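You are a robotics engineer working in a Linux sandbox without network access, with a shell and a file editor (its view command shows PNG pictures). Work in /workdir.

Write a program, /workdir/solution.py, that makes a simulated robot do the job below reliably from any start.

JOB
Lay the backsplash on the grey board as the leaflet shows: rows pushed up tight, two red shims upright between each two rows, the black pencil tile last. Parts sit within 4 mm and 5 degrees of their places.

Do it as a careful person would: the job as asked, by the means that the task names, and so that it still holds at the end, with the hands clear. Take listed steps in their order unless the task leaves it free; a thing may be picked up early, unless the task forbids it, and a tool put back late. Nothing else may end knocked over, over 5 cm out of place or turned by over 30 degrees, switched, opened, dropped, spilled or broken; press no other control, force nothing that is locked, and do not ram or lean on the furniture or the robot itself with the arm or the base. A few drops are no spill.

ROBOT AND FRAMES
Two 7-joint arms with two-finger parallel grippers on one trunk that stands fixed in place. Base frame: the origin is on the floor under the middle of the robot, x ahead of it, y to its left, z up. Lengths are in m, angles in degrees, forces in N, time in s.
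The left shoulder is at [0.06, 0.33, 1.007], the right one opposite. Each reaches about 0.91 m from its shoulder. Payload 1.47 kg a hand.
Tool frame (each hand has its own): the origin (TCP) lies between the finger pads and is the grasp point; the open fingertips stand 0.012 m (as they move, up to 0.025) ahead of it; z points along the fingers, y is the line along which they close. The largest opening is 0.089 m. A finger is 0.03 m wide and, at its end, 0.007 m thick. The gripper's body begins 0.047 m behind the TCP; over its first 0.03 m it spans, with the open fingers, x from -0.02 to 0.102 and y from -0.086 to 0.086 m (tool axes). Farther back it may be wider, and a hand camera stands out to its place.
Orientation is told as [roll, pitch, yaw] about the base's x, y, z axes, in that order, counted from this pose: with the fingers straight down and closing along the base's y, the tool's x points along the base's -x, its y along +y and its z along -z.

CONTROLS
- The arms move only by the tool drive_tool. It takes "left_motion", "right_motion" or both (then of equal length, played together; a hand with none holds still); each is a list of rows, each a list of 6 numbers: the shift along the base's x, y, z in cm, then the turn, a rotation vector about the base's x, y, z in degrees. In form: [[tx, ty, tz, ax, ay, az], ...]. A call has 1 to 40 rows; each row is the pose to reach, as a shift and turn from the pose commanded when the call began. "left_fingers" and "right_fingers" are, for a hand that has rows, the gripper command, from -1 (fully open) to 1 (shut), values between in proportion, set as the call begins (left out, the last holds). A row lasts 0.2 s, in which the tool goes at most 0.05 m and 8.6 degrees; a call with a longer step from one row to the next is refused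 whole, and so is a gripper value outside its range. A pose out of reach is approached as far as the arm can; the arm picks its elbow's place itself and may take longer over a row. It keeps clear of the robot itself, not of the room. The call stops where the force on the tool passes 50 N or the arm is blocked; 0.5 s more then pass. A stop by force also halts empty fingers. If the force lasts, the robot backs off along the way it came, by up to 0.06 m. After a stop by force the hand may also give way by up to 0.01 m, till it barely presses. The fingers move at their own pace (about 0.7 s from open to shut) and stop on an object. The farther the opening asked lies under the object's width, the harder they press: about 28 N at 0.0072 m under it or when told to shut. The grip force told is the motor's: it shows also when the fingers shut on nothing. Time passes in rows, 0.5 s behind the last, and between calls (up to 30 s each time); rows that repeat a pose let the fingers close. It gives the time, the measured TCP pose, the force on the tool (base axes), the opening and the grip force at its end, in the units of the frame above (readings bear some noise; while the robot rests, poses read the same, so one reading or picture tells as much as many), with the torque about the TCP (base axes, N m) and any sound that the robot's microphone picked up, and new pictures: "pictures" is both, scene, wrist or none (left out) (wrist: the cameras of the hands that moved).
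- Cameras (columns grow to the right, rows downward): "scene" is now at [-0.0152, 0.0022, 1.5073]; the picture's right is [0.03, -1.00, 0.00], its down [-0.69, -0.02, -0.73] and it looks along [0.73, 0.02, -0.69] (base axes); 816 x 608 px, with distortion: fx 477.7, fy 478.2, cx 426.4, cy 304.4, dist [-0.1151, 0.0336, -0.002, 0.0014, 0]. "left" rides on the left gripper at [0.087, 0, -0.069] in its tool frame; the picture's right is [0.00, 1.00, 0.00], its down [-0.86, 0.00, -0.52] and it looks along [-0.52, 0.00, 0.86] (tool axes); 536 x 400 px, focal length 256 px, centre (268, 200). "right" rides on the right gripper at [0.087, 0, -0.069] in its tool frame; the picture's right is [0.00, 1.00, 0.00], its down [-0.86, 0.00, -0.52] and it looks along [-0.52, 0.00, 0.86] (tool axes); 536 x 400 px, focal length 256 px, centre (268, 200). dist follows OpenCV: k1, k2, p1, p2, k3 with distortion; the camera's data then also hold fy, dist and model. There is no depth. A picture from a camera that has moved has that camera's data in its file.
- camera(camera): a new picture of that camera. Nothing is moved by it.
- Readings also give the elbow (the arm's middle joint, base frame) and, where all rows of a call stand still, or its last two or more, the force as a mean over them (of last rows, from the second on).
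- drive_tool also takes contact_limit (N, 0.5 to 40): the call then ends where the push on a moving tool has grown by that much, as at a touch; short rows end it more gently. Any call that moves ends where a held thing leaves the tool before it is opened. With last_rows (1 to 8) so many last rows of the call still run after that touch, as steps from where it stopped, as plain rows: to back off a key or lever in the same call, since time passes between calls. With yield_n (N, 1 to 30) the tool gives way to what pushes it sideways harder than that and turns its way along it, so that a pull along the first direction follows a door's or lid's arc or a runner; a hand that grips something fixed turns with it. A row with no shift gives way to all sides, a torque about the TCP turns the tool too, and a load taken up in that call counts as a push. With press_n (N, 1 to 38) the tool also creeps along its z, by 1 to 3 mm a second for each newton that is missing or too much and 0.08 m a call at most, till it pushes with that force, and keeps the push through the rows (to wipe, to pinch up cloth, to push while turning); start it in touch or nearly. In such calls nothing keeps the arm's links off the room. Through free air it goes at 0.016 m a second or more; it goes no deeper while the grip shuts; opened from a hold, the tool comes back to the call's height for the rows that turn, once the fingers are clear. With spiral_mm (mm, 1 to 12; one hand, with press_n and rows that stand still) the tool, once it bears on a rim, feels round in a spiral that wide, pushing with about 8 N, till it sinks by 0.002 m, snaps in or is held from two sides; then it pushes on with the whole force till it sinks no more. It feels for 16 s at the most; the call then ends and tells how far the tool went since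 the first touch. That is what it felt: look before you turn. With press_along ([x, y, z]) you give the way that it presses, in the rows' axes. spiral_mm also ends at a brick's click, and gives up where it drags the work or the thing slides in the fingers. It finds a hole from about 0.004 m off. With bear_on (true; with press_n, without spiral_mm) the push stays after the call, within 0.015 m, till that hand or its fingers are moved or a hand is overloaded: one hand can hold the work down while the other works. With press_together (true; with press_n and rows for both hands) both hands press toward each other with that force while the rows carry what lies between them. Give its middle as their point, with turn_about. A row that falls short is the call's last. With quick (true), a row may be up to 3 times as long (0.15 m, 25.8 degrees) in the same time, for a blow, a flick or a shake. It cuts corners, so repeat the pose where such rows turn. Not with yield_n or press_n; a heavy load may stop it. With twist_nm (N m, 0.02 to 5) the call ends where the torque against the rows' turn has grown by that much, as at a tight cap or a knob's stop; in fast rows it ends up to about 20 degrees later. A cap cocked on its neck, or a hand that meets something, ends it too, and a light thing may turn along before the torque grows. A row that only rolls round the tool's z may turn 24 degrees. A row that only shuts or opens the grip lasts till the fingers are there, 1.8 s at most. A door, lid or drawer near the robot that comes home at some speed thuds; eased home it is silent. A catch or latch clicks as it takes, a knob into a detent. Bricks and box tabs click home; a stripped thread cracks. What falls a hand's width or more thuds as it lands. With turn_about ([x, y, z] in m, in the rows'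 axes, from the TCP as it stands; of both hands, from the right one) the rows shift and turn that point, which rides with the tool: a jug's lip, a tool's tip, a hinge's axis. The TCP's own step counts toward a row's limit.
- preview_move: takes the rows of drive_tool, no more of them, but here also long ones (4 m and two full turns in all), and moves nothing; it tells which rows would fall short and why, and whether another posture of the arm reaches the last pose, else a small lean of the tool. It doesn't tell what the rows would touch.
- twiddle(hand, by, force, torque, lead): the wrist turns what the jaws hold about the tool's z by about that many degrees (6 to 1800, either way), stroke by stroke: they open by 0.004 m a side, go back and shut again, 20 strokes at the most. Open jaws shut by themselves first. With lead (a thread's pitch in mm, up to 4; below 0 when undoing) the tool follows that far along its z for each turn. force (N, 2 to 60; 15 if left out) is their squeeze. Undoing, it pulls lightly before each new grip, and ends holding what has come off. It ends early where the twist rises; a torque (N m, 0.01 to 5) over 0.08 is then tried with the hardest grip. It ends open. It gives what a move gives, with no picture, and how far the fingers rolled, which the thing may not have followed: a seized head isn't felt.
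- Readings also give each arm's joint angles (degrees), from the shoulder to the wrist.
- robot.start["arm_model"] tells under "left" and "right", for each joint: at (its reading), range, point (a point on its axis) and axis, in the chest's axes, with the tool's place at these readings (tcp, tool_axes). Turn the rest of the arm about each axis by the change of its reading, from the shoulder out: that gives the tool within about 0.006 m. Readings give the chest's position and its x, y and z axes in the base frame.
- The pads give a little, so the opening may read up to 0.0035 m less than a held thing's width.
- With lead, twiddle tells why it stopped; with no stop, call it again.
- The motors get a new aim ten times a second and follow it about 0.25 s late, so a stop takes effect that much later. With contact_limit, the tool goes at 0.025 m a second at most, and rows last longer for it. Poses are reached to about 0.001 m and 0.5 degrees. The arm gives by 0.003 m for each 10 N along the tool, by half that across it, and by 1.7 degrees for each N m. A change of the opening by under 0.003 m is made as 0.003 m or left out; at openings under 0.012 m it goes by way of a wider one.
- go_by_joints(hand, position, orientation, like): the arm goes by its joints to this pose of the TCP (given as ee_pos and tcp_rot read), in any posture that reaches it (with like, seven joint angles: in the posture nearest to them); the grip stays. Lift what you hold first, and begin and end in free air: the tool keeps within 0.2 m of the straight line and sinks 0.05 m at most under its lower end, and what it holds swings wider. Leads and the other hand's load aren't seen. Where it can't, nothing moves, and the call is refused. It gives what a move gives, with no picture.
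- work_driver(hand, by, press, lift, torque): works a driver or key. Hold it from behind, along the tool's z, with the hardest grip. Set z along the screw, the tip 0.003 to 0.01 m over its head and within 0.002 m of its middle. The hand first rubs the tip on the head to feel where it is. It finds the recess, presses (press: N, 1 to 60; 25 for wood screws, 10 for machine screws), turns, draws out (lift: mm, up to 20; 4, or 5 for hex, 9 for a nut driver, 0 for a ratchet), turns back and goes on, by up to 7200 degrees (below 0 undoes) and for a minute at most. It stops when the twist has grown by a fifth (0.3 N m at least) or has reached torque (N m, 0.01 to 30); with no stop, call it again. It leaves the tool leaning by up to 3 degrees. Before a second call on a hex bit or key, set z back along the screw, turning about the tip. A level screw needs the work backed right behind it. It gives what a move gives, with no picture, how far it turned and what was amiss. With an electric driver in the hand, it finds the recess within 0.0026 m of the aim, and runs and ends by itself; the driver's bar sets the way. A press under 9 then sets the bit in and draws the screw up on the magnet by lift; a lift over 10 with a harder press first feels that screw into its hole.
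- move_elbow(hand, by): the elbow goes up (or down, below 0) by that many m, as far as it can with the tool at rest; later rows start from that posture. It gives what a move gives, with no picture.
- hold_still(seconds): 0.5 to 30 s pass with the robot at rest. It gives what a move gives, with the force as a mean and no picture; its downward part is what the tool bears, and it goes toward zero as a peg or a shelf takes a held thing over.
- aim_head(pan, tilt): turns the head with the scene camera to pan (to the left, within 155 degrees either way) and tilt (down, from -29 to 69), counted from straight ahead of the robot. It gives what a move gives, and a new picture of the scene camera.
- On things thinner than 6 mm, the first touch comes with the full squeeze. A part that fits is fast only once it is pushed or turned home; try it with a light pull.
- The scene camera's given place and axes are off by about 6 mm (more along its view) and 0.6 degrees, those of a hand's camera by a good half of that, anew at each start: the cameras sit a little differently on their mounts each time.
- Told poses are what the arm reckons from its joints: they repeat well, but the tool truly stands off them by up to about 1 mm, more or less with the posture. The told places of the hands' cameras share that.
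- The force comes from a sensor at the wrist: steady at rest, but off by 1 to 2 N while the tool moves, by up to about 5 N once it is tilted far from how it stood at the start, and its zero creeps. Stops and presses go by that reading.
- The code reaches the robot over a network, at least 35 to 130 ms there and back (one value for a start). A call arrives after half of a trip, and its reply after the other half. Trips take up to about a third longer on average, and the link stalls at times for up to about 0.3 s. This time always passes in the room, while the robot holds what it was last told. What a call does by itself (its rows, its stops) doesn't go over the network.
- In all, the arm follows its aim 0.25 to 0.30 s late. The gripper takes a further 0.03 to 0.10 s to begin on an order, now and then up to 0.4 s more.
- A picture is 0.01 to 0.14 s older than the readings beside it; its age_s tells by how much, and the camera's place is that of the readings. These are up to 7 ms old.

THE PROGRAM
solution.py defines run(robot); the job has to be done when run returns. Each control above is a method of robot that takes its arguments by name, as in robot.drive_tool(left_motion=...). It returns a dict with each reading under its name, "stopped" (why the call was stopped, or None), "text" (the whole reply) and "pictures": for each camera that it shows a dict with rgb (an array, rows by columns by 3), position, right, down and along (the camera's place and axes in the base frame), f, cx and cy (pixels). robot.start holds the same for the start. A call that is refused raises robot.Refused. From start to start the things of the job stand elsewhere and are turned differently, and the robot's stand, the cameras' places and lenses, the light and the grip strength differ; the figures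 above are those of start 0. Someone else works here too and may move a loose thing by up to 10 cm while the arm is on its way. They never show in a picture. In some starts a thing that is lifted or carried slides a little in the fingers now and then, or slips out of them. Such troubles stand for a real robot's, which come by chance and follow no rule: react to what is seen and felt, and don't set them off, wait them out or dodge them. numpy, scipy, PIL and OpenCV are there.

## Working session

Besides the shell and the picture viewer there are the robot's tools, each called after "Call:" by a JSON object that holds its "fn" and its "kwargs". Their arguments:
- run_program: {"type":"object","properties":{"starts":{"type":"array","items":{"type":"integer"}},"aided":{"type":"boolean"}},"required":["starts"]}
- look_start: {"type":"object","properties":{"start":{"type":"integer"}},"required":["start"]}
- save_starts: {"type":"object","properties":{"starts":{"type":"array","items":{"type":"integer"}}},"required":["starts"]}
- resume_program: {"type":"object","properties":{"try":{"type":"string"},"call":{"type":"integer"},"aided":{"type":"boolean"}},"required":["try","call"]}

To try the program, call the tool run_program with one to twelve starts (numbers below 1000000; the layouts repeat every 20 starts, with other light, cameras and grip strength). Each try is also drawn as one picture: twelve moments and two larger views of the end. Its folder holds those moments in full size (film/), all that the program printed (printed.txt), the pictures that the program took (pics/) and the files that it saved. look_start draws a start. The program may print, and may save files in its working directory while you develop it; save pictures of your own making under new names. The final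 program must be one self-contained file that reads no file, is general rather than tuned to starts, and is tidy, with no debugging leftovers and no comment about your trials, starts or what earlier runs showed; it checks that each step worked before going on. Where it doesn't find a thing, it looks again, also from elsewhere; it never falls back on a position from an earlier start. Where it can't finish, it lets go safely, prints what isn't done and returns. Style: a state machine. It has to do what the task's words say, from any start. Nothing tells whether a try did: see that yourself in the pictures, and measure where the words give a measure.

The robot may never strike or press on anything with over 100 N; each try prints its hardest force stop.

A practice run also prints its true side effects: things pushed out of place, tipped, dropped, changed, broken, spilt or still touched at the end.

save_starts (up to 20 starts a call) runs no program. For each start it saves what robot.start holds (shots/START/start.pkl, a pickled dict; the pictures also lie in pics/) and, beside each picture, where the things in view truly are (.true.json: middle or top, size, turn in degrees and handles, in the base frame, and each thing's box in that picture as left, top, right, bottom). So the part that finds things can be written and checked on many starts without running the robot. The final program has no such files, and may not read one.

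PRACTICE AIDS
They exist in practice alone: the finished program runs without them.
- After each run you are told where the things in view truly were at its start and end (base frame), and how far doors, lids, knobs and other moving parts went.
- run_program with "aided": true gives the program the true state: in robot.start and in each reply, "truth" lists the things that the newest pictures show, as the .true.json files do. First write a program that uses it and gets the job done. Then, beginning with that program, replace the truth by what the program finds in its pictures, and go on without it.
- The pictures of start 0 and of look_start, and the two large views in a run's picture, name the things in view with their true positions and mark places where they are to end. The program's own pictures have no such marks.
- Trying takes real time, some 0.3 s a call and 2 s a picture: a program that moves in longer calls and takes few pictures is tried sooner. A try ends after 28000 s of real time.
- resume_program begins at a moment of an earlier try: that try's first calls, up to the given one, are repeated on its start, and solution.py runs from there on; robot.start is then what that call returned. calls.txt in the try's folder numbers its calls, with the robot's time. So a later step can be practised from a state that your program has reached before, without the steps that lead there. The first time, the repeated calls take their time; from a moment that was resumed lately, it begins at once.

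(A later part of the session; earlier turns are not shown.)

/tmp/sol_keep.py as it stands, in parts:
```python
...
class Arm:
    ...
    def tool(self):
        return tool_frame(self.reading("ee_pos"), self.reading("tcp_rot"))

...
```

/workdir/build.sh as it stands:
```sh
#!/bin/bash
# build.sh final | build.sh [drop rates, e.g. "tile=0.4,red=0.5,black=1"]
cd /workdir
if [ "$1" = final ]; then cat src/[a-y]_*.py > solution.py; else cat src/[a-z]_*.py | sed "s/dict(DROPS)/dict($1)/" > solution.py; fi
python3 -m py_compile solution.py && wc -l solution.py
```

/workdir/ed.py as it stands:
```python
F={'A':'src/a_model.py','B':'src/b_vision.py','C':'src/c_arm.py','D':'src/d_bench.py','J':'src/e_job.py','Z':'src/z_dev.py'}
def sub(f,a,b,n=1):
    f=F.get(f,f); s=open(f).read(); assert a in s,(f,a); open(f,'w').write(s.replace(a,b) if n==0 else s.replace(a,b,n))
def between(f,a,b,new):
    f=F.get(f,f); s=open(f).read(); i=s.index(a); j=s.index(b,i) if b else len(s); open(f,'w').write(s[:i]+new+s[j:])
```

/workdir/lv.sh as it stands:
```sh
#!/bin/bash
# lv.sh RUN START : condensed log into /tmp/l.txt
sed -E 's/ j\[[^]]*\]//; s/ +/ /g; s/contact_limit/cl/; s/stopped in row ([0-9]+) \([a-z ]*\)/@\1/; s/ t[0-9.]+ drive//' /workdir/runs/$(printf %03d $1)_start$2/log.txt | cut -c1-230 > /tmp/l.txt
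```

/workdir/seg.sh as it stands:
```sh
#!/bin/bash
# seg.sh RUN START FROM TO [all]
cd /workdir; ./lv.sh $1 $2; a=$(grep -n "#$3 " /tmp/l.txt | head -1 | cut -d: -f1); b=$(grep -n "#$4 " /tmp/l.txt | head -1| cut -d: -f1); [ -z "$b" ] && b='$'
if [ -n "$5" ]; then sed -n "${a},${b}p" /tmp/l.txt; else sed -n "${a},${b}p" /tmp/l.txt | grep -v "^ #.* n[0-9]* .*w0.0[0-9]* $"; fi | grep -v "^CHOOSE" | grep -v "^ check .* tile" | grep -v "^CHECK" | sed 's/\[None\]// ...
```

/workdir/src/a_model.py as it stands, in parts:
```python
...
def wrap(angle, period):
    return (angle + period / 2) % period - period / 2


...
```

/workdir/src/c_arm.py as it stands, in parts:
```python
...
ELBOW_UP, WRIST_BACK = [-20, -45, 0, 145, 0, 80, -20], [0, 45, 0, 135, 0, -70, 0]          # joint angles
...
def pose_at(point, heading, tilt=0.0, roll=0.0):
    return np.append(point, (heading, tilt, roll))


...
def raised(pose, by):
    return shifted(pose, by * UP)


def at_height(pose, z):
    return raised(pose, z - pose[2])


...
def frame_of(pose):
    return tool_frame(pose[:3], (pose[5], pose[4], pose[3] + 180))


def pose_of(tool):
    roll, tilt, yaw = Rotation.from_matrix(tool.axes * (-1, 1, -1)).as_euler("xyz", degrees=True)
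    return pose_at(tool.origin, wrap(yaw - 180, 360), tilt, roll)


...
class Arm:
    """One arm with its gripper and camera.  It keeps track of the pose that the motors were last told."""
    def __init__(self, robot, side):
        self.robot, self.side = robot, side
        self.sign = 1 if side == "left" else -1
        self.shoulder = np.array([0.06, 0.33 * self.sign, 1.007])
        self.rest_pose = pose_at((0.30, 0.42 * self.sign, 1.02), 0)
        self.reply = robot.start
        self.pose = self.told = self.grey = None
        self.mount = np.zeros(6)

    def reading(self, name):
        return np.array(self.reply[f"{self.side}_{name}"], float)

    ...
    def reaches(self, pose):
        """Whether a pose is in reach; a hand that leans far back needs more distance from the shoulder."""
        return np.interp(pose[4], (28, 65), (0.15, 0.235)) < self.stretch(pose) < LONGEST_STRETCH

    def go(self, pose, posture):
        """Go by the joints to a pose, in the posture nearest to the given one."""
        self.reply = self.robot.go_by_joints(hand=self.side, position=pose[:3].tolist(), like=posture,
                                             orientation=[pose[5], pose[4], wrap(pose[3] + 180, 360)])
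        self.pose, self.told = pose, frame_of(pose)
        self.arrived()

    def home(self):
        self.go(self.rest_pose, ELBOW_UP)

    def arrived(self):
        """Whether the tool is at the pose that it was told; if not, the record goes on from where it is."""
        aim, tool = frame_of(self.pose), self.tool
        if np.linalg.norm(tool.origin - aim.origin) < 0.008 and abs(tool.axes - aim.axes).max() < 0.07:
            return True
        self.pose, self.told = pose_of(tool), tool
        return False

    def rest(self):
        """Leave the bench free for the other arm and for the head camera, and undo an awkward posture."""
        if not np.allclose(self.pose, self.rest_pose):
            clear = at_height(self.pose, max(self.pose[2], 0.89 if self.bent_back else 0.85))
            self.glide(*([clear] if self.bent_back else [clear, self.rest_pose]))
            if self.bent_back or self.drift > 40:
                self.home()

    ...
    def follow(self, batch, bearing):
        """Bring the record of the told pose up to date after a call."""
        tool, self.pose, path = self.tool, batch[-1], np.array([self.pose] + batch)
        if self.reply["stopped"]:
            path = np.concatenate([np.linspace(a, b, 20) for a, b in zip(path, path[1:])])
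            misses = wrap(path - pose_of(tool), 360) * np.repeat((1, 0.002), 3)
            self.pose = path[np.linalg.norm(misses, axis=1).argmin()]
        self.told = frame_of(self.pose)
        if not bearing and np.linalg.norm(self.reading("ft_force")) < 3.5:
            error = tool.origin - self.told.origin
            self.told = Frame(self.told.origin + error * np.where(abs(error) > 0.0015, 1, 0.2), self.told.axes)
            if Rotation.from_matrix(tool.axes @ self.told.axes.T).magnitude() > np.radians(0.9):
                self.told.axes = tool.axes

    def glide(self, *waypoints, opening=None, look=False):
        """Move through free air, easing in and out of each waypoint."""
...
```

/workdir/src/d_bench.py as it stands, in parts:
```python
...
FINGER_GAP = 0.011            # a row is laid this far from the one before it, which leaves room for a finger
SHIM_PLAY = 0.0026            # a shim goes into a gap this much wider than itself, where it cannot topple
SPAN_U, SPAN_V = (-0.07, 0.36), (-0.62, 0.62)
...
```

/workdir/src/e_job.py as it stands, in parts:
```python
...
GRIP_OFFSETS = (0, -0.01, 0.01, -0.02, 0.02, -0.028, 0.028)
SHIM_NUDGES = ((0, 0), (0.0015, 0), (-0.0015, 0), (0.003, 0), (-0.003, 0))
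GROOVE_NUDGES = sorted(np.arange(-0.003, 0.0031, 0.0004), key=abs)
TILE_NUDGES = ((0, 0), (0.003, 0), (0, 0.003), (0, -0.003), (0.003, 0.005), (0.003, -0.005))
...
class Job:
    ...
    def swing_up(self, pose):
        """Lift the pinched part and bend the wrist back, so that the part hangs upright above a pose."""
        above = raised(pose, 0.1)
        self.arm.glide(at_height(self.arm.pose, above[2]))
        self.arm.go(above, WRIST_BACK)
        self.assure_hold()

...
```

```bash
cd /workdir && python3 - <<'E'
from ed import *
between('C','    def go(self, pose, posture):','    def home(self):','''    def go(self, pose, posture):
        """Go by the joints to a pose, in the posture nearest to the given one; if refused, ask from nearer by."""
        for _ in range(4):
            try:
                self.reply = self.robot.go_by_joints(hand=self.side, position=pose[:3].tolist(), like=posture,
                                                     orientation=[pose[5], pose[4], wrap(pose[3] + 180, 360)])
            except self.robot.Refused:
                self.glide(raised(self.pose + (pose - self.pose) * (0.25, 0.25, 0, 0.25, 0, 0), 0.03))
            else:
                self.pose, self.told = pose, frame_of(pose)
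                self.arrived()
                return
        self.glide(pose)

''')
sub('C','''        self.pose = self.told = self.grey = None
        self.mount = np.zeros(6)
''','''        self.pose, self.told = pose_of(self.tool), self.tool
        self.mount, self.grey = np.zeros(6), None
''')
sub('J','''        self.arm.glide(at_height(self.arm.pose, above[2]))
        self.arm.go(''','''        self.arm.glide(at_height(self.arm.pose, above[2] + 0.04))
        self.arm.go(''')
E
cat src/a_model.py src/b_vision.py src/c_arm.py > solution.py; cat >> solution.py <<'E'
class R:
    def __init__(s,r): s.r=r; s.start=r.start; s.Refused=r.Refused; s.n=0
    def drive_tool(s,**k): return s.r.drive_tool(**k)
    def go_by_joints(s,**k):
        try: return s.r.go_by_joints(**k)
        except s.Refused as e: s.n+=1; raise
def run(robot):
    r=R(robot); x0,yc=0.32,0.01
    arms=[Arm(r,'left'),Arm(r,'right')]
    for a in arms: a.home()
    for a in arms:
        out=[]
        for (u,v),(gu,gv,gh) in product(((0.06,0.28),(0.135,0.267),(0.21,0.24),(0.21,0.43),(0.06,0.42)),((0.268,0.227,0.126),(0.268,0.35,0.126),(0.2,0.3,0.186))):
            goal=pose_at((x0+gu,yc+a.sign*gv,0.751+gh),0,65)
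            if not a.reaches(raised(goal,-0.1)): out.append('x'); continue
            try:
                p=pose_at((x0+u,yc+a.sign*v,0.751+0.06),-90*a.sign,-25)
                a.glide(raised(p,0.03),p,opening=0.026); a.glide(at_height(p,goal[2]+0.04)); r.n=0
                a.go(goal,WRIST_BACK); n=r.n; j=a.reading('joint angles').round().astype(int).tolist(); r.n=0
                a.rest(); out.append('%d/%d%s'%(n,r.n,j if n else ''))
            except Setback as e:
                out.append(str(e)); a.rest()
        print(a.side,*out)
E
```

```text
(no output)
```

Call:
{"fn": "run_program", "kwargs": {"starts": [22], "aided": true}}

```text
start 22: the program ran to its end; ended at 292 s after 102 calls; force stops 0; side effects: none; picture: runs/024_start22/film.png
truly, at the start (base frame, m): white tile middle [0.361, 0.232, 0.745], turned 10.0 degrees; green tile middle [0.35, -0.29, 0.745], turned -2.0 degrees; blue half tile middle [0.47, -0.304, 0.745], turned -7.0 degrees; green half tile middle [0.468, 0.391, 0.745], turned -16.0 degrees; white tile middle [0.509, 0.312, 0.745], turned 4.0 degrees; white tile middle [0.349, 0.418, 0.745], turned 14.0 degrees; tile shim middle [0.615, 0.362, 0.764], turned -90.0 degrees; tile shim middle [0.615, -0.218, 0.764], turned -90.0 degrees; blue tile middle [0.514, -0.406, 0.745], turned -14.0 degrees; white tile middle [0.37, 0.313, 0.745], turned -8.0 degrees; green half tile middle [0.55, -0.31, 0.745], turned 12.0 degrees; tile shim middle [0.615, 0.3, 0.764], turned -90.0 degrees; tile shim middle [0.615, -0.28, 0.764], turned -90.0 degrees; white half tile middle [0.555, 0.384, 0.745], turned -8.0 degrees; blue tile middle [0.379, -0.408, 0.745], turned -32.0 degrees; white tile middle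 [0.533, 0.198, 0.745], turned 0.0 degrees
truly, at the end (base frame, m): white tile middle [0.361, 0.232, 0.745], turned 10.0 degrees; green tile middle [0.35, -0.29, 0.745], turned -2.0 degrees; blue half tile middle [0.47, -0.304, 0.745], turned -7.0 degrees; green half tile middle [0.468, 0.391, 0.745], turned -16.0 degrees; white tile middle [0.509, 0.312, 0.745], turned 4.0 degrees; white tile middle [0.367, 0.476, 0.745], turned 14.0 degrees; tile shim middle [0.615, 0.362, 0.764], turned -90.0 degrees; tile shim middle [0.615, -0.218, 0.764], turned -90.0 degrees; blue tile middle [0.514, -0.406, 0.745], turned -14.0 degrees; white tile middle [0.37, 0.313, 0.745], turned -8.0 degrees; green half tile middle [0.55, -0.31, 0.745], turned 12.0 degrees; tile shim middle [0.615, 0.3, 0.764], turned -90.0 degrees; tile shim middle [0.615, -0.28, 0.764], turned -90.0 degrees; white half tile middle [0.555, 0.384, 0.745], turned -8.0 degrees; blue tile middle [0.379, -0.408, 0.745], turned -32.0 degrees; white tile middle [0.533, 0.198, 0.745], turned 0.0 degrees
left 0/0 0/0 x 0/0 0/0 x 0/0 0/0 x 0/0 0/0 x 0/0 0/0 x
right 0/0 0/0 x 0/0 0/0 x 0/0 0/0 x 0/0 0/0 x 0/0 0/0 x
```

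```bash
cd /workdir && ./build.sh final && ./seg.sh 22 18 160 195 all | head -70
```

```text
1699 solution.py
 #160 l n3 [ 60.6 113.8 98.5] rot[ 0.4 0. 91. ] F[ 0.4 -0.1 -0.3] w0.0240 
 SETBACK TEST drop of shim
RECOVER [shim of row 2 at +110 mm]
 #161 l n1 [ 60.8 114.1 99.5] rot[ 0.5 0.1 91. ] F[ 0.1 -0.1 -0.2] w0.0240 
SEEK [shim of row 2 at +110 mm]
 #162 l n19 [-18.2 359.5 268.8] rot[ 0.4 0.1 -179.5] F[ 0.2 -0.4 0.1] w0.0240 
 #163 camera
 #164 l n14 [153.4 119.2 100.2] rot[ 0.4 0. -179.4] F[0.4 0.1 0.1] w0.0888 PIC 
 #165 l n6 [ 73.2 204.6 99.3] rot[ 0.5 0.1 -179.3] F[ 0.1 0.1 -0.1] w0.0888 PIC 
 #166 l n8 [ 73.6 34.2 100.1] rot[ 0.4 0. -179.4] F[ 0.1 0.3 -0.2] w0.0888 PIC 
 TRUE white tile [86.1 27.2 5. ] -90.0 tilt 0
 examined [127. 120. -0.] -> ('shim  [121.7 118.1 6.7] rpy [ 4.3 -16.2 84.3] m0.86', (0.04, 0.026, 0.0044)) | TRUE green half tile [ 81.5 108.2 5. ] y-90 t0.0
APPROACH 
 #167 l n20 [123.1 111.7 81. ] rot[ 4.6 -16.3 85. ] F[0.4 0.1 0. ] w0.0557 PIC 
 seen shim  [121.8 119.1 7. ] rpy [ 4.3 -16.2 84.1] m0.70 ('left', array([-95.6, -16.2, 4.3]), np.float64(0.0))
FREE 
 #168 l n19 [122.3 119.2 84. ] rot[ 0.4 -0.1 174.9] F[ 0.3 0. -0.1] w0.0055 
 #169 l n3 [121.5 118.1 49.2] rot[ 0.4 -0.1 174.8] F[0. 0. 0.1] w0.0055 
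 #170 l n16 [122. 118.3 36. ] rot[ 0.4 -0.1 174.8] F[ 0.2 0.1 -0.5] w0.0055 cl=3.0 @12: TOUCH
 #171 l n13 [132.5 106.8 29.2] rot[ 0.3 0. 174.9] F[-0.6 1.9 4.8] w0.0055 press_n=5 
 #172 l n3 [131.6 106.6 42.1] rot[ 0.4 -0.1 174.9] F[ 0.3 -0.1 -0.2] w0.0055 
 SETBACK the left arm fell short of its aim
RECOVER 
 #173 l n4 [131.7 106.1 99.2] rot[ 0.4 -0.1 174.8] F[ 0.2 0.2 -0.3] w0.0055 
SEEK 
 #174 l n14 [-18.3 359.5 269.1] rot[ 0.2 0.3 180. ] F[ 0.3 0.1 -0.1] w0.0055 
 #175 camera
 #176 l n14 [156.3 108.2 100.1] rot[ 0. 0. -180.] F[ 0.2 0. -0.2] w0.0883 PIC 
 #177 l n6 [ 75.5 193.8 100.3] rot[ 0. 0. -179.9] F[ 0. -0.2 0.2] w0.0883 PIC 
 #178 l n8 [ 75.3 23. 100.3] rot[ -0.1 0. -180. ] F[ 0.1 0.2 -0.1] w0.0883 PIC 
 TRUE white tile [86.1 27.2 5. ] -90.0 tilt 0
 examined [129. 109. -0.] -> ('shim  [127.3 109.9 2.2] rpy [ 0. 0. 90.2] m0.91', (0.04, 0.026, 0.0044)) | TRUE 
APPROACH 
 #179 l n19 [127.8 109.6 77.6] rot[ 0. 0. 90.4] F[ 0.1 -0.1 -0.2] w0.0557 PIC 
 seen shim  [127.4 110.2 2.2] rpy [ 0. 0. 90.1] m0.88 ('left', array([-89.6, 0. , 0. ]), np.float64(0.0005))
FREE 
 #180 l n19 [127.3 110.5 79.4] rot[ 0.2 0. -179.6] F[ 0.3 -0.1 0. ] w0.0072 
 #181 l n3 [127.6 109.9 44.1] rot[ 0.2 -0.1 -179.6] F[0. 0. 0.] w0.0072 
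 #182 l n16 [127.8 110.6 29.6] rot[ 0.2 0. -179.6] F[-0.1 -0.1 0. ] w0.0072 cl=3.0 @12: TOUCH
 #183 l n13 [143.3 109.9 29.6] rot[ 0.2 0. -179.7] F[-2. -0.3 5.4] w0.0072 press_n=5 
 #184 l n3 [143.8 110.5 42.8] rot[ 0.2 0. -179.6] F[ 0.1 0.3 -0.3] w0.0072 
APPROACH 
 #185 l n3 [143.3 110.2 77.4] rot[ 0.2 0. -179.6] F[ 0.4 0.4 -0.2] w0.0072 
 #186 l n19 [142.3 110.1 77.7] rot[ 0. 0. 90.5] F[0.1 0.1 0.1] w0.0559 PIC 
 seen shim  [142.6 109.4 2.2] rpy [ 0. 0. 90.2] m0.86 ('left', array([-89.6, 0. , 0. ]), np.float64(0.0155))
GRIP 
 #187 l n5 [141.9 109.3 39. ] rot[ 0.1 0. 90.5] F[ 0.3 0.3 -0.3] w0.0341 
 #188 l n20 [142.9 109.4 24.7] rot[ 0.1 0. 90.5] F[0.2 0. 0.4] w0.0341 cl=4.0 @17: TOUCH
 #189 l n4 [143.1 109.3 25.2] rot[ 0. 0. 90.5] F[ 0.6 -0.2 1.8] w0.0259 
PARK 
 #190 l n10 [134.7 280.6 77. ] rot[ 0. 0. 90.5] F[ 0.3 0.4 -0.1] w0.0259 
 #191 l n3 [135.2 279.4 39.3] rot[ 0. 0. 90.5] F[0.4 0.1 0.4] w0.0259 
 #192 l n27 [135.1 279.7 14.2] rot[ 0.1 0. 90.5] F[-0.2 0.4 0.7] w0.0259 cl=3.0 @19: TOUCH
 #193 l n4 [135.2 279.7 14.2] rot[ 0. 0. 90.5] F[0.1 0.4 0.3] w0.0305 
 #194 l n3 [134.7 279.8 54.5] rot[ 0. 0. 90.5] F[ 0.3 0. -0.3] w0.0305 
STAND_UP 
 #195 l n21 [-17.9 359.4 269.2] rot[ -0.1 0.2 179.8] F[ 0.5 0.5 -0.3] w0.0305 
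```

```bash
cd /workdir && ./seg.sh 22 8 493 535 all | head -80
```

```text
 #493 t1225.8 go_by r n0 [ -21. -479.6 268.9] rot[ 0.2 0.3 180. ] F[-1.1 -0.1 0.5] w0.0460 
SEEK 
 #494 camera
 #495 r n17 [ 300.1 -232. 99.9] rot[ 0.1 28. 179.9] F[-0.8 0.3 0.4] w0.0888 PIC 
 TRUE tile shim [ 296. -227.6 12.7] -90.0 tilt 5
 #496 r n6 [ 219.9 -147.2 100.2] rot[ 0.1 28. 179.9] F[-0.4 -0.1 0.1] w0.0888 PIC 
 #497 r n8 [ 219.9 -317.3 100.1] rot[ 0.1 28. 179.9] F[-0.8 0.4 0. ] w0.0888 PIC 
 examined [ 315. -232. 0.] -> ('shim  [ 296.2 -227.4 13. ] rpy [ 2.9 -0. 90. ] m0.94', (0.026, 0.0044, 0.04)) | TRUE tile shim [ 296. -227.6 12.7] y-90 t5.0
 #498 r n13 [149.9 0.1 129.5] rot[ 0. 0. 179.9] F[-1. 0.7 -0.5] w0.0000 PIC 
 TRUE white tile [140.1 -28.5 4.7] -90.0 tilt 0
 #499 r n7 [ 10.2 -0.3 130.2] rot[ -0.2 14.8 180. ] F[-0.6 0.1 0.1] w0.0000 PIC 
 TRUE green tile [ 25.1 -25.5 4.7] 90.0 tilt 0
 check shim  [ 52.2 109.7 20. ] rpy [ 0.5 -0. 91. ] m1.00 err [-0. -0.3 1. ]
 check shim  [ 52.1 -109.5 20. ] rpy [-0.2 -0. 89.6] m1.00 err [-0.1 0.5 -0.4]
APPROACH [shim of row 3 at -110 mm]
 #500 r n15 [ 296.5 -227.4 91.5] rot[ 0.2 9.8 -179.7] F[-0.9 0.2 0. ] w0.0560 PIC 
 TRUE tile shim [ 296. -227.6 12.7] -90.0 tilt 5
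 seen shim  [ 296.6 -227.4 13. ] rpy [ 2.9 -0. 90. ] m0.97 ('right', array([90. , 0. , -2.9]), 0.018)
GRIP [shim of row 3 at -110 mm]
 #501 r n21 [ 299.2 -227.1 62.1] rot[ -2.9 -0.1 -90. ] F[-1.1 0.6 -0.1] w0.0152 
 #502 r n10 [ 298. -227. 39.7] rot[ -2.9 -0.1 -90. ] F[-1.3 0.3 0.4] w0.0152 cl=4.0 
 #503 r n4 [ 297.7 -228. 39.9] rot[ -3. -0.1 -90. ] F[-1.8 0.7 0.2] w0.0044 
CARRY [shim of row 3 at -110 mm]
 #504 r n12 [ 107.9 -110.7 99.1] rot[ 0.1 -0.2 -90.1] F[-1.2 0.4 -0.2] w0.0044 
SET_DOWN [shim of row 3 at -110 mm]
 #505 r n1 [ 107.9 -110.7 99.1] rot[ 0.1 -0.2 -90.1] F[-1.2 0.4 -0.1] w0.0044 
 #506 r n3 [ 107.2 -110.5 66.2] rot[ 0.1 -0.2 -90.1] F[-1.1 0.3 0.1] w0.0044 
 #507 r n11 [ 107.8 -110.8 56. ] rot[ 0.1 -0.2 -90.1] F[-0.9 0.2 -0.1] w0.0044 cl=3.0 @9: TOUCH
 #508 r n5 [ 109.8 -110.2 66.4] rot[ 0.1 -0.2 -90.1] F[-1. 0.4 0.1] w0.0044 
 #509 r n11 [ 109.5 -110.9 57.1] rot[ 0.1 -0.2 -90.1] F[-0.9 0.3 0.4] w0.0044 cl=3.0 @9: TOUCH
 #510 r n5 [ 106.9 -110.4 65.9] rot[ 0.1 -0.2 -90.1] F[-1.1 0.6 0. ] w0.0044 
 #511 r n11 [ 106.7 -110.6 56. ] rot[ 0.1 -0.2 -90.1] F[-1. 0.4 0.9] w0.0044 cl=3.0 @9: TOUCH
 #512 r n5 [ 110.5 -110.6 66.1] rot[ 0.1 -0.1 -90.1] F[-1.2 0.8 0.2] w0.0044 
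 #513 r n11 [ 110.6 -110.2 57.1] rot[ 0. -0.2 -90.1] F[-1.1 0.5 0.7] w0.0044 cl=3.0 @9: TOUCH
 #514 r n5 [ 105. -110.8 65.7] rot[ 0.1 -0.2 -90.1] F[-1.2 0.4 0.1] w0.0044 
 #515 r n11 [ 104.6 -111. 57.2] rot[ 0.1 -0.2 -90.1] F[-1.1 0.3 0.4] w0.0044 cl=3.0 @8: TOUCH
 SETBACK the shim does not go into its place
RECOVER [shim of row 3 at -110 mm]
PARK [shim of row 3 at -110 mm]
 #516 r n21 [ 59.6 -265.2 98.8] rot[ 0.3 0. -179.9] F[-1.3 0.7 0.1] w0.0044 
 #517 r n3 [ 58.9 -265.6 60.1] rot[ -0.2 -0.1 -179.8] F[-1.1 0.4 0.2] w0.0044 
 #518 r n27 [ 60. -264.6 36.2] rot[ -0.2 -0.1 -179.9] F[-1.5 0.6 0.5] w0.0044 cl=3.0 @19: TOUCH
 #519 r n4 [ 59.5 -265.1 36.2] rot[ -0.2 -0.1 -179.9] F[-0.9 0.3 0.2] w0.0260 
 #520 r n3 [ 59.8 -265.3 76.8] rot[ -0.2 0. -179.9] F[-1.3 0.5 0.2] w0.0260 
APPROACH [shim of row 3 at +110 mm]
 #521 r n19 [ 59.9 -265. 84.6] rot[ 0. -0.1 -90.1] F[-1. 0.3 0.2] w0.0560 PIC 
 TRUE tile shim [ 59. -245.5 -9.3] -180.0 tilt 90
 SETBACK the shim is not where it was
RECOVER [shim of row 3 at +110 mm]
 #522 r n3 [ 59.6 -264.6 99.2] rot[ 0. -0.1 -90.2] F[-1.3 0.6 0. ] w0.0560 
SEEK [shim of row 3 at +110 mm]
 #523 r n19 [ -19.9 -479.7 268.5] rot[ -0.2 0.1 -179.7] F[-0.7 0.6 0. ] w0.0560 
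 #524 camera
 #525 r n13 [ 81.7 -241.5 99.8] rot[ 0. 0.1 -179.8] F[-1. 0.4 0.4] w0.0888 PIC 
 TRUE tile shim [ 59. -245.5 -9.3] -180.0 tilt 90
 #526 r n6 [ 1.3 -156.9 99.7] rot[ 0.1 0.1 -179.8] F[-1.1 0.4 0.1] w0.0888 PIC 
 #527 r n8 [ 1.5 -327.3 100.4] rot[ 0. 0.1 -179.9] F[-1.1 0.6 0.1] w0.0888 PIC 
 examined [ 55. -242. 0.] -> ('shim  [ 58.7 -245.9 -8.8] rpy [ 0. 0. -89.9] m0.91', (0.04, 0.026, 0.0044)) | TRUE tile shim [ 59. -245.5 -9.3] y-180 t90.0
APPROACH 
 #528 r n19 [ 58.9 -256.3 78.1] rot[ -0.2 -0.2 -89.9] F[-1.2 0.4 0.1] w0.0560 PIC 
 TRUE tile shim [ 59. -245.5 -9.3] -180.0 tilt 90
 seen shim  [ 59.2 -245.7 -8.8] rpy [ 0. 0. -90.2] m0.89 ('right', array([89.9, 0. , 0. ]), np.float64(0.016))
GRIP 
 #529 r n5 [ 58.8 -245.6 34.2] rot[ -0.2 -0.2 -89.9] F[-1. 0.5 0.1] w0.0348 
 #530 r n26 [ 59.8 -245.3 13.6] rot[ -0.1 -0.2 -90. ] F[-0.9 0.6 0.7] w0.0348 cl=4.0 @23: TOUCH
 #531 r n4 [ 59.9 -245.2 14.1] rot[ -0.1 -0.1 -90. ] F[-0.9 0.6 2.5] w0.0260 
PARK 
 #532 r n6 [ 44.7 -279.9 77. ] rot[ -0.1 -0.2 -90. ] F[-1.1 0.4 -0.1] w0.0260 
 #533 r n3 [ 45.6 -279.6 39. ] rot[ -0.1 -0.2 -89.9] F[-0.8 0.3 0.3] w0.0260 
 #534 r n27 [ 45.2 -279.1 14. ] rot[ -0.1 -0.2 -90. ] F[-0.7 0.3 0.4] w0.0260 cl=3.0 @19: TOUCH
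 #535 r n4 [ 45.2 -279.1 14. ] rot[ -0.1 -0.2 -90. ] F[-0.8 0.7 0.3] w0.0304 
```

```bash
cd /workdir && ./lv.sh 22 8; awk '/#455 /,/#500 /' /tmp/l.txt | grep -n "check\|laid\|PUSH\|SHIFT\|drop\|examined" | cut -c1-170 | tail -42; echo ...; awk '/#551 /,/#612 /' /tmp/l.txt | grep  "check green half\|laid\|PUSH\|SHIFT\|drop\|SET_DOWN\|TOUCH" | cut -c1-170 | head -40
```

```text
2: examined [ 313. -233. 0.] -> ('shim uvh [ 293.9 -228.1 13. ] rpy [-1.2 -0. 89.9] m0.92', (0.026, 0.0044, 0.04)) | TRUE tile shim [ 294. -227.6 12.7] y-90 t1.0
9: check white tile uvh [23.6 83.6 5. ] rpy [ 0. 0. 90.4] m0.83 err [-1.4 1.1 0.4]
10: check green tile uvh [ 24.2 -26.9 5. ] rpy [ 0. 0. 90.1] m0.83 err [-0.8 0.6 0.1]
11: check blue half tile uvh [ 25.1 -109.2 5. ] rpy [ 0. 0. 90.7] m0.74 err [0.1 0.8 0.7]
12: check green half tile uvh [ 79.1 111.1 5. ] rpy [ 0. 0. 90.6] m0.98 err [-0.3 1.1 0.6]
13: check white tile uvh [77.3 26.8 5. ] rpy [ 0. 0. 90.1] m1.00 err [-2.1 -0.7 0.1]
14: check white tile uvh [ 78.4 -82.1 5. ] rpy [ 0. 0. 91.1] m1.00 err [-1. 0.4 1.1]
15: check shim uvh [ 52.1 110.4 20. ] rpy [ 0.3 -0. 90.9] m1.00 err [-0.1 0.4 0.9]
16: check shim uvh [ 52.2 -109.5 20. ] rpy [ 0.2 0. 89.5] m1.00 err [-0. 0.5 -0.5]
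17: check blue tile uvh [135.2 83.4 5. ] rpy [ 0. 0. 89.9] m1.00 err [ 1.4 0.9 -0.1]
18: check white tile uvh [139.6 -28.8 5. ] rpy [ 0. 0. 89.6] m1.00 err [ 5.8 -1.3 -0.4]
19: check green half tile uvh [ 134.1 -109.2 5. ] rpy [ 0. 0. 90.8] m0.94 err [0.3 0.8 0.8]
32: SETBACK TEST drop of shim
47: examined [ 153. -193. 0.] -> ('shim uvh [ 159.8 -193.7 -8.8] rpy [ 0. 0. 15.5] m0.92', (0.04, 0.026, 0.0044)) | TRUE tile shim [ 160. -193.6 -9.3] y105 t90.0
85: examined [ 315. -232. 0.] -> ('shim uvh [ 296.2 -227.4 13. ] rpy [ 2.9 -0. 90. ] m0.94', (0.026, 0.0044, 0.04)) | TRUE tile shim [ 296. -227.6 12.7] y-90 t5.0
92: check white tile uvh [23.9 83.5 5. ] rpy [ 0. 0. 90.1] m0.83 err [-1.1 1. 0.1]
93: check green tile uvh [ 24.2 -27.1 5. ] rpy [ 0. 0. 90.] m0.85 err [-0.8 0.4 0. ]
94: check blue half tile uvh [ 25.1 -109.4 5. ] rpy [ 0. 0. 90.7] m0.74 err [0.1 0.6 0.7]
95: check green half tile uvh [ 79.7 110.9 5. ] rpy [ 0. 0. 89.8] m0.98 err [ 0.3 0.9 -0.2]
96: check white tile uvh [77.4 26.7 5. ] rpy [ 0. 0. 90.2] m1.00 err [-2. -0.8 0.2]
97: check white tile uvh [ 78.4 -82.4 5. ] rpy [ 0. 0. 91.1] m0.99 err [-1. 0.1 1.1]
98: check shim uvh [ 52.2 109.7 20. ] rpy [ 0.5 -0. 91. ] m1.00 err [-0. -0.3 1. ]
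99: check shim uvh [ 52.1 -109.5 20. ] rpy [-0.2 -0. 89.6] m1.00 err [-0.1 0.5 -0.4]
100: check blue tile uvh [135. 83.2 5. ] rpy [ 0. 0. 90.] m0.97 err [1.2 0.7 0. ]
101: check white tile uvh [139.5 -29. 5. ] rpy [ 0. 0. 89.7] m1.00 err [ 5.7 -1.5 -0.3]
102: check green half tile uvh [ 133.7 -109.4 5. ] rpy [ 0. 0. 90.8] m0.97 err [-0.1 0.6 0.8]
...
 check green half tile uvh [ 79.3 111.2 5. ] rpy [ 0. 0. 90.3] m0.99 err [-0.1 1.2 0.3]
 check green half tile uvh [ 134.4 -109.2 5. ] rpy [ 0. 0. 90.3] m0.89 err [0.6 0.8 0.3]
SET_DOWN [shim of row 3 at -110 mm]
 #566 r n13 uvh[ 108.4 -109.2 47.4] rot[ -0.1 0. -90.1] F[-1.3 0.2 0.4] w0.0044 cl=3.0 @7: TOUCH
 laid shim uvh [ 107.8 -109.7 20. ] rpy [ 1.1 -0. 90.5] m1.00 err [1.2 0.3 0.5]
PUSH [green half tile of row 3 at -110 mm]
 #573 r n17 uvh[ 173.8 -110.4 29.4] rot[ -0.2 0. 179.9] F[ 0.6 0.6 -0.3] w0.0260 cl=5.0 @14: TOUCH
 laid green half tile uvh [ 134.3 -109.2 5. ] rpy [ 0. 0. 90.] m0.90 err [0.5 0.8 0. ]
SET_DOWN [shim of row 3 at +110 mm]
 #584 l n13 uvh[108.3 109.5 48.8] rot[ 0.3 0.8 89.9] F[ 0.2 -0.3 0. ] w0.0044 cl=3.0 @5: TOUCH
 laid shim uvh [108.5 108.8 20. ] rpy [-0.3 0. 90.7] m1.00 err [ 1.9 -1.2 0.7]
PUSH [blue tile of row 3 at +82 mm]
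 #591 l n18 uvh[173.5 82.4 22.4] rot[ 0.3 0.8 179.6] F[ 1.6 -0.8 -0.6] w0.0700 cl=5.0 @15: TOUCH
 laid blue tile uvh [134. 83.5 5. ] rpy [ 0. 0. 90.] m0.90 err [0.2 1. 0. ]
PUSH [white tile of row 3 at -28 mm]
 laid white tile uvh [133.8 -28.7 5. ] rpy [ 0. 0. 90.] m0.90 err [ 0. -1.2 0. ]
 check green half tile uvh [ 78.5 110.1 5. ] rpy [ 0. 0. 90.2] m0.83 err [-0.9 0.1 0.2]
 check green half tile uvh [ 133.9 -111.2 5. ] rpy [ 0. 0. 89.9] m0.86 err [ 0.1 -1.2 -0.1]
SHIFT [white tile of row 3 at -28 mm]
 #602 l n16 uvh[132.7 -30. 35.5] rot[ 0.2 -0.2 -179.2] F[ 0.1 -0.5 0. ] w0.0128 cl=3.0 @13: TOUCH
 laid white tile uvh [132.8 -29. 5. ] rpy [ 0. 0. 90.5] m1.00 err [-1. -1.5 0.5]
PUSH [white tile of row 3 at -28 mm]
 laid white tile uvh [133.8 -29. 5. ] rpy [ 0. 0. 90.] m0.90 err [ 0. -1.5 0. ]
```

```bash
cd /workdir && ./lv.sh 22 8; awk '/#360 /,/#422 /' /tmp/l.txt | grep -v "^CHOOSE" | grep -v "^ #.* n[0-9]* .*w0.0[0-9]* $" | grep -v "check.*uvh \[ *[0-9][0-9]\.\|check shim" | cut -c1-170 | head -70
```

```text
 #361 r n11 uvh[140.2 79.4 29. ] rot[ 0.4 -0.3 -89.9] F[-0.7 0.3 -0.8] w0.0500 cl=3.0 
 #362 r n4 uvh[140.6 81.9 29.4] rot[ 0.3 -0.4 -89.9] F[-1. -1.2 -1.3] w0.0500 cl=3.0 
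 #363 r n13 uvh[140.8 81.8 28.4] rot[ 0.4 -0.3 -89.9] F[-0.8 -0.3 -1.8] w0.0500 cl=3.0 @6: TOUCH
INSPECT [blue tile of row 3 at +82 mm]
 #365 r n5 uvh[140.6 82.6 88.4] rot[ 0.4 -0.3 -89.9] F[-0.5 0.5 -0.5] w0.0545 PIC 
 TRUE blue tile [140.1 83.5 4.7] 90.0 tilt 0
 laid blue tile uvh [141.3 82.6 5. ] rpy [ 0. 0. 90.1] m1.00 err [7.5 0.1 0.1]
APPROACH [green half tile of row 3 at -110 mm]
 #366 r n15 uvh[ 229.7 -295.2 77.4] rot[ 0.4 -0.2 -88.4] F[-0.7 0.5 -0.5] w0.0804 PIC 
 TRUE green half tile [ 230. -295.6 -6.3] 1.0 tilt 0
 seen green half tile uvh [ 230.2 -295.9 -6. ] rpy [0. 0. 1.2] m1.00 ('right', array([91.2, 0. , 0. ]), np.float64(0.017))
GRIP [green half tile of row 3 at -110 mm]
 #368 r n8 uvh[ 229.8 -295.8 15. ] rot[ 0.4 -0.2 -88.4] F[-0.9 0.5 -0.2] w0.0604 cl=4.0 
CARRY [green half tile of row 3 at -110 mm]
SET_DOWN [green half tile of row 3 at -110 mm]
 #373 r n11 uvh[ 140.5 -106.4 28.8] rot[ 0.4 -0.4 -89.7] F[-0.9 0.1 -0.6] w0.0500 cl=3.0 
 #374 r n4 uvh[ 140.7 -109.6 28.6] rot[ 0.4 -0.4 -89.7] F[-0.9 0.6 -0.4] w0.0500 cl=3.0 
 #375 r n13 uvh[ 140.8 -109.3 26.1] rot[ 0.4 -0.4 -89.7] F[-1.2 0.6 0.1] w0.0500 cl=3.0 @7: TOUCH
INSPECT [green half tile of row 3 at -110 mm]
 #377 r n5 uvh[ 139.7 -109.9 85.4] rot[ 0.4 -0.3 -89.7] F[-1. 0.3 -0.1] w0.0540 PIC 
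 TRUE green half tile [ 140. -109.5 4.7] 0.0 tilt 0
 laid green half tile uvh [ 141.2 -108.9 5. ] rpy [ 0. 0. 90.3] m1.00 err [7.4 1.1 0.3]
APPROACH [white tile of row 3 at -28 mm]
 #379 l n13 uvh[194.2 197.5 77.8] rot[ 0.3 0.3 -179.6] F[ 0.3 -0.5 0.3] w0.0800 PIC 
 TRUE white tile [195.2 198.4 -6.3] 0.0 tilt 0
 seen white tile uvh [194.6 197.8 -6. ] rpy [ 0. 0. -0.2] m1.00 ('left', array([-0.2, 0. , 0. ]), np.float64(0.0125))
GRIP [white tile of row 3 at -28 mm]
 #381 l n10 uvh[194.7 197.9 14.7] rot[ 0.3 0.3 179.9] F[-0.2 -0.4 0.3] w0.0560 cl=4.0 
CARRY [white tile of row 3 at -28 mm]
SET_DOWN [white tile of row 3 at -28 mm]
 #386 l n11 uvh[140.6 -27.7 29.1] rot[ 0.4 0.8 90. ] F[-0.2 -0.2 -0.8] w0.0500 cl=3.0 
 #387 l n1 uvh[140.7 -27.7 29.4] rot[ 0.4 0.8 90. ] F[-0.2 -0.2 -1. ] w0.0500 cl=3.0 
 #388 l n13 uvh[140.7 -27.7 26.1] rot[ 0.3 0.6 90. ] F[ 0.1 -0.1 1. ] w0.0500 cl=3.0 @8: TOUCH
INSPECT [white tile of row 3 at -28 mm]
 #390 l n5 uvh[140. -27.7 86. ] rot[ 0.3 0.6 90. ] F[-0.1 -0.2 -0.3] w0.0545 PIC 
 TRUE white tile [140.1 -28.5 4.7] -90.0 tilt 0
 laid white tile uvh [141. -29.2 5. ] rpy [ 0. 0. 89.9] m1.00 err [ 7.2 -1.7 -0.1]
PUSH [blue tile of row 3 at +82 mm]
 #393 l n7 uvh[185.8 82.5 22.1] rot[ 0.4 0.5 179.9] F[-0.5 -0.7 0. ] w0.0704 cl=4.0 
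 #394 l n17 uvh[176.1 82.7 22.3] rot[ 0.4 0.5 179.9] F[ 0. -0.5 0.1] w0.0704 cl=5.0 
 laid blue tile uvh [136.6 82.6 5. ] rpy [ 0. 0. 90.] m0.90 err [2.8 0.1 0. ]
PUSH [green half tile of row 3 at -110 mm]
 #399 r n7 uvh[ 186.5 -109.5 28.4] rot[ 0.2 0. -179.5] F[-1. 0.5 -0.1] w0.0260 cl=4.0 
 #400 r n17 uvh[ 175.3 -109.9 28. ] rot[ 0.2 -0.1 -179.4] F[-0.6 0.6 -0.3] w0.0260 cl=5.0 
 laid green half tile uvh [ 135.8 -108.9 5. ] rpy [ 0. 0. 90.] m0.90 err [2. 1.1 0. ]
APPROACH [shim of row 3 at -110 mm]
 #402 r n9 uvh[ 294.6 -289.8 91.2] rot[ 0.5 10. -179.1] F[-0.9 0.5 -0.3] w0.0560 PIC 
 TRUE tile shim [ 295. -289.6 12.7] -90.0 tilt 0
 seen shim uvh [ 294.7 -290.3 13. ] rpy [ 0. 0. 90.] m1.00 ('right', array([90., 0., 0.]), 0.018)
GRIP [shim of row 3 at -110 mm]
 #404 r n10 uvh[ 294.7 -290.1 40.3] rot[ -0.2 0. -90.4] F[-0.8 0.3 0.1] w0.0149 cl=4.0 
CARRY [shim of row 3 at -110 mm]
 #406 r n14 uvh[ 284.8 -281.4 99.1] rot[ -0.2 0. -90.4] F[-0.9 0.7 -0.2] w0.0000 @5: the held thing left the tool
 SETBACK a part slipped from the right hand
RECOVER [shim of row 3 at -110 mm]
SEEK [shim of row 3 at -110 mm]
 #410 camera
 #411 r n17 uvh[ 316.2 -289.4 100.3] rot[ -0.3 27.8 179.3] F[-0.6 0.5 0.1] w0.0888 PIC 
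 TRUE tile shim [ 331. -291.6 -9.3] -88.0 tilt 90
 #412 r n6 uvh[ 235.8 -203.8 100.2] rot[ -0.4 27.8 179.4] F[-0.9 0.5 0.2] w0.0888 PIC 
 #413 r n8 uvh[ 235.2 -374.1 100. ] rot[ -0.4 27.8 179.3] F[-0.4 0.7 -0.3] w0.0888 PIC 
 examined [ 331. -289. 0.] -> ('shim uvh [ 330.7 -292.2 -8.8] rpy [ 0. 0. -178.1] m0.94', (0.04, 0.026, 0.0044)) | TRUE tile shim [ 331. -291.6 -9.3] y-88 t90.0
APPROACH [None]
 #414 r n6 uvh[ 320.4 -292.4 82.2] rot[ -0.4 28. -178.6] F[-0.4 0.3 0.2] w0.0560 PIC 
 TRUE tile shim [ 331. -291.6 -9.3] -88.0 tilt 90
 seen shim uvh [ 330.6 -292.6 -8.8] rpy [ 0. 0. -178.1] m0.92 ('right', array([ 1.9, 28. , 0. ]), np.float64(0.0))
FREE [None]
 #417 r n16 uvh[ 331.2 -287.6 21.7] rot[ -0.1 20.1 -88.4] F[-1.8 0.2 0.7] w0.0068 cl=3.0 @14: TOUCH
 #418 r n8 uvh[ 331. -293.5 21.3] rot[ 0.1 20.2 -88.2] F[-1.3 2. 4.6] w0.0068 press_n=5 
 cpu 1.9
```

```bash
cd /workdir && ./seg.sh 22 22 22 34 all | cut -c1-170; ./lv.sh 22 22; grep -A12 "^SHIFT" /tmp/l.txt | grep "^SHIFT\|laid\|TRUE" | cut -c1-130 | head -40; grep -B12 "^SHIFT" /tmp/l.txt | grep "laid" | cut -c1-130 | head
```

```text
 #22 r n4 [ 229. -319.9 14.6] rot[ -0.2 -0.1 -168.2] F[-0.3 0.1 0.1] w0.0499 
PARK 
 #23 r n20 [ 210.3 -339.5 77.3] rot[ -0.2 -0.3 -90. ] F[ 0. 0. -0.3] w0.0499 
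 #24 r n3 [ 209.6 -340.1 39.3] rot[ -0.2 -0.3 -90. ] F[ 0. 0.4 -0.4] w0.0499 
 #25 r n27 [ 210.6 -340.2 14.6] rot[ -0.1 -0.2 -90. ] F[0.1 0.2 0.4] w0.0499 cl=3.0 @19: TOUCH
 #26 r n4 [ 210.6 -340.2 14.6] rot[ -0.1 -0.2 -90. ] F[-0.2 -0.1 0.5] w0.0540 
 #27 r n3 [ 209.1 -339.7 54.4] rot[ -0.1 -0.2 -90. ] F[-0.1 0.2 0.5] w0.0540 
TURN_OVER 
 #28 r n21 [ -18.9 -430.2 269.1] rot[ -0.2 -0.1 -179.9] F[0. 0. 0.1] w0.0540 
 #29 r n19 [ 210.2 -322.5 82.1] rot[ -0.5 -25.2 -89.9] F[ 0.6 -0.1 0.2] w0.0619 
 #30 r n3 [ 210. -322.9 30.5] rot[ -0.5 -25.2 -89.9] F[0.6 0.1 0.3] w0.0619 
 #31 r n6 [ 210.4 -323.3 24.2] rot[ -0.6 -25.2 -89.8] F[0.4 0.1 0.2] w0.0619 cl=4.0 @5: TOUCH
 SETBACK the fingers met something beside the flip me
RECOVER 
 #32 r n4 [ 210.2 -323. 99.3] rot[ -0.3 -25.2 -89.9] F[0.3 0. 0.2] w0.0619 
APPROACH 
 #33 r n19 [ -19.5 -429.7 268.8] rot[ -0.1 0. -179.8] F[ 0.2 -0.2 0.4] w0.0619 
 #34 l n12 [190.5 302.7 77.7] rot[ -0.1 0. -175.4] F[-0.2 -0.2 0.1] w0.0800 PIC 
SHIFT [blue half tile of row 1 at -110 mm]
 TRUE blue half tile [ 36.9 -111.2 5.2] 90.0 tilt 0
 laid blue half tile uvh [ 35. -109.9 5. ] rpy [ 0. 0. 89.6] m1.00 err [10. 0.1 -0.4]
SHIFT [white tile of row 1 at +82 mm]
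 TRUE white tile [35.8 80.8 5.2] -90.0 tilt 0
 laid white tile uvh [34.6 80.2 5. ] rpy [ 0. 0. 89.9] m1.00 err [ 9.6 -2.3 -0.1]
SHIFT [white tile of row 1 at +82 mm]
 TRUE white tile [35.8 81.8 5.2] -90.0 tilt 0
 laid white tile uvh [34.6 81. 5. ] rpy [ 0. 0. 89.9] m1.00 err [ 9.6 -1.5 -0.1]
SHIFT [green half tile of row 2 at +110 mm]
 TRUE green half tile [ 85.8 109.8 5.2] -90.0 tilt 0
 laid green half tile uvh [ 83.9 109.3 5. ] rpy [ 0. 0. 89.9] m0.98 err [ 4.5 -0.7 -0.1]
SHIFT [white tile of row 2 at +28 mm]
 TRUE white tile [84.9 25.8 5.2] -90.0 tilt 0
 laid white tile uvh [84. 25.9 5. ] rpy [ 0. 0. 90.5] m1.00 err [ 4.6 -1.6 0.5]
SHIFT [green half tile of row 3 at -110 mm]
 TRUE green half tile [ 139.9 -110.2 5.2] 179.0 tilt 0
 laid green half tile uvh [ 137.4 -109.6 5. ] rpy [ 0. 0. 89.3] m1.00 err [ 3.6 0.4 -0.7]
SHIFT [white half tile of row 4 at +110 mm]
 TRUE white half tile [193.8 109.8 5.2] -90.0 tilt 0
 laid white half tile uvh [192.3 110.4 5. ] rpy [ 0. 0. 90.1] m1.00 err [4.1 0.4 0.1]
SHIFT [blue tile of row 4 at +28 mm]
 TRUE blue tile [195.9 27.8 5.2] 90.0 tilt 0
 laid blue tile uvh [194.3 26.7 5. ] rpy [ 0. 0. 90.4] m0.94 err [ 6.1 -0.8 0.4]
SHIFT [blue tile of row 4 at +28 mm]
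 TRUE blue tile [190.9 25.8 5.2] 91.0 tilt 0
 laid blue tile uvh [189.1 25.6 5. ] rpy [ 0. 0. 90.2] m0.97 err [ 0.9 -1.9 0.2]
SHIFT [blue tile of row 4 at +28 mm]
 TRUE blue tile [190.9 27.8 5.2] 90.0 tilt 0
 laid blue tile uvh [189.4 26.9 5. ] rpy [ 0. 0. 89.3] m0.92 err [ 1.2 -0.6 -0.7]
 laid blue half tile uvh [ 35.5 -107.6 5. ] rpy [ 0. 0. 89.6] m1.00 err [10.5 2.4 -0.4]
 laid white tile uvh [35.8 79.9 5. ] rpy [ 0. 0. 89.8] m1.00 err [10.8 -2.6 -0.2]
 laid white tile uvh [34.6 80.2 5. ] rpy [ 0. 0. 89.9] m1.00 err [ 9.6 -2.3 -0.1]
 laid green half tile uvh [ 85.7 107.8 5. ] rpy [ 0. 0. 90.1] m0.94 err [ 6.3 -2.2 0.1]
 laid white tile uvh [85.3 25.4 5. ] rpy [ 0. 0. 90.3] m1.00 err [ 5.9 -2.1 0.3]
 laid green half tile uvh [ 139.8 -107.2 5. ] rpy [ 0. 0. 89.6] m0.96 err [ 6. 2.8 -0.4]
 laid white half tile uvh [194.9 107.7 5. ] rpy [ 0. 0. 89.9] m1.00 err [ 6.7 -2.3 -0.1]
```

```bash
cd /workdir && python3 - <<'E'
from ed import *
sub('J','''SHIM_NUDGES = ((0, 0), (0.0015, 0), (-0.0015, 0), (0.003, 0), (-0.003, 0))
''','''SHIM_NUDGES = [(0.00075 * step, 0) for step in (0, 2, -2, 1, -1, 3, -3, 4, -4)]
''')
sub('D','SHIM_PLAY = 0.0026 ','SHIM_PLAY = 0.003  ')
sub('C','''        self.told = frame_of(self.pose)
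        if not bearing and''','''        if bearing:
            self.pose = at_height(self.pose, tool.origin[2])
        self.told = frame_of(self.pose)
        if not bearing and''')
E
grep -n "SHIM_PLAY" src/*.py; ./build.sh
```

```text
src/d_bench.py:4:SHIM_PLAY = 0.003             # a shim goes into a gap this much wider than itself, where it cannot topple
src/d_bench.py:48:            slots += [Slot(SHIM, row, near - JOINT / 2, v, SHIM_PLAY / 2) for v in (SHIM_V, -SHIM_V)]
src/d_bench.py:174:        least = -0.006 if slot.kind is SHIM else 2 * self.aim(slot) - SHIM_PLAY
src/d_bench.py:181:        return SHIM_PLAY if waiting else 0.0
1832 solution.py
```

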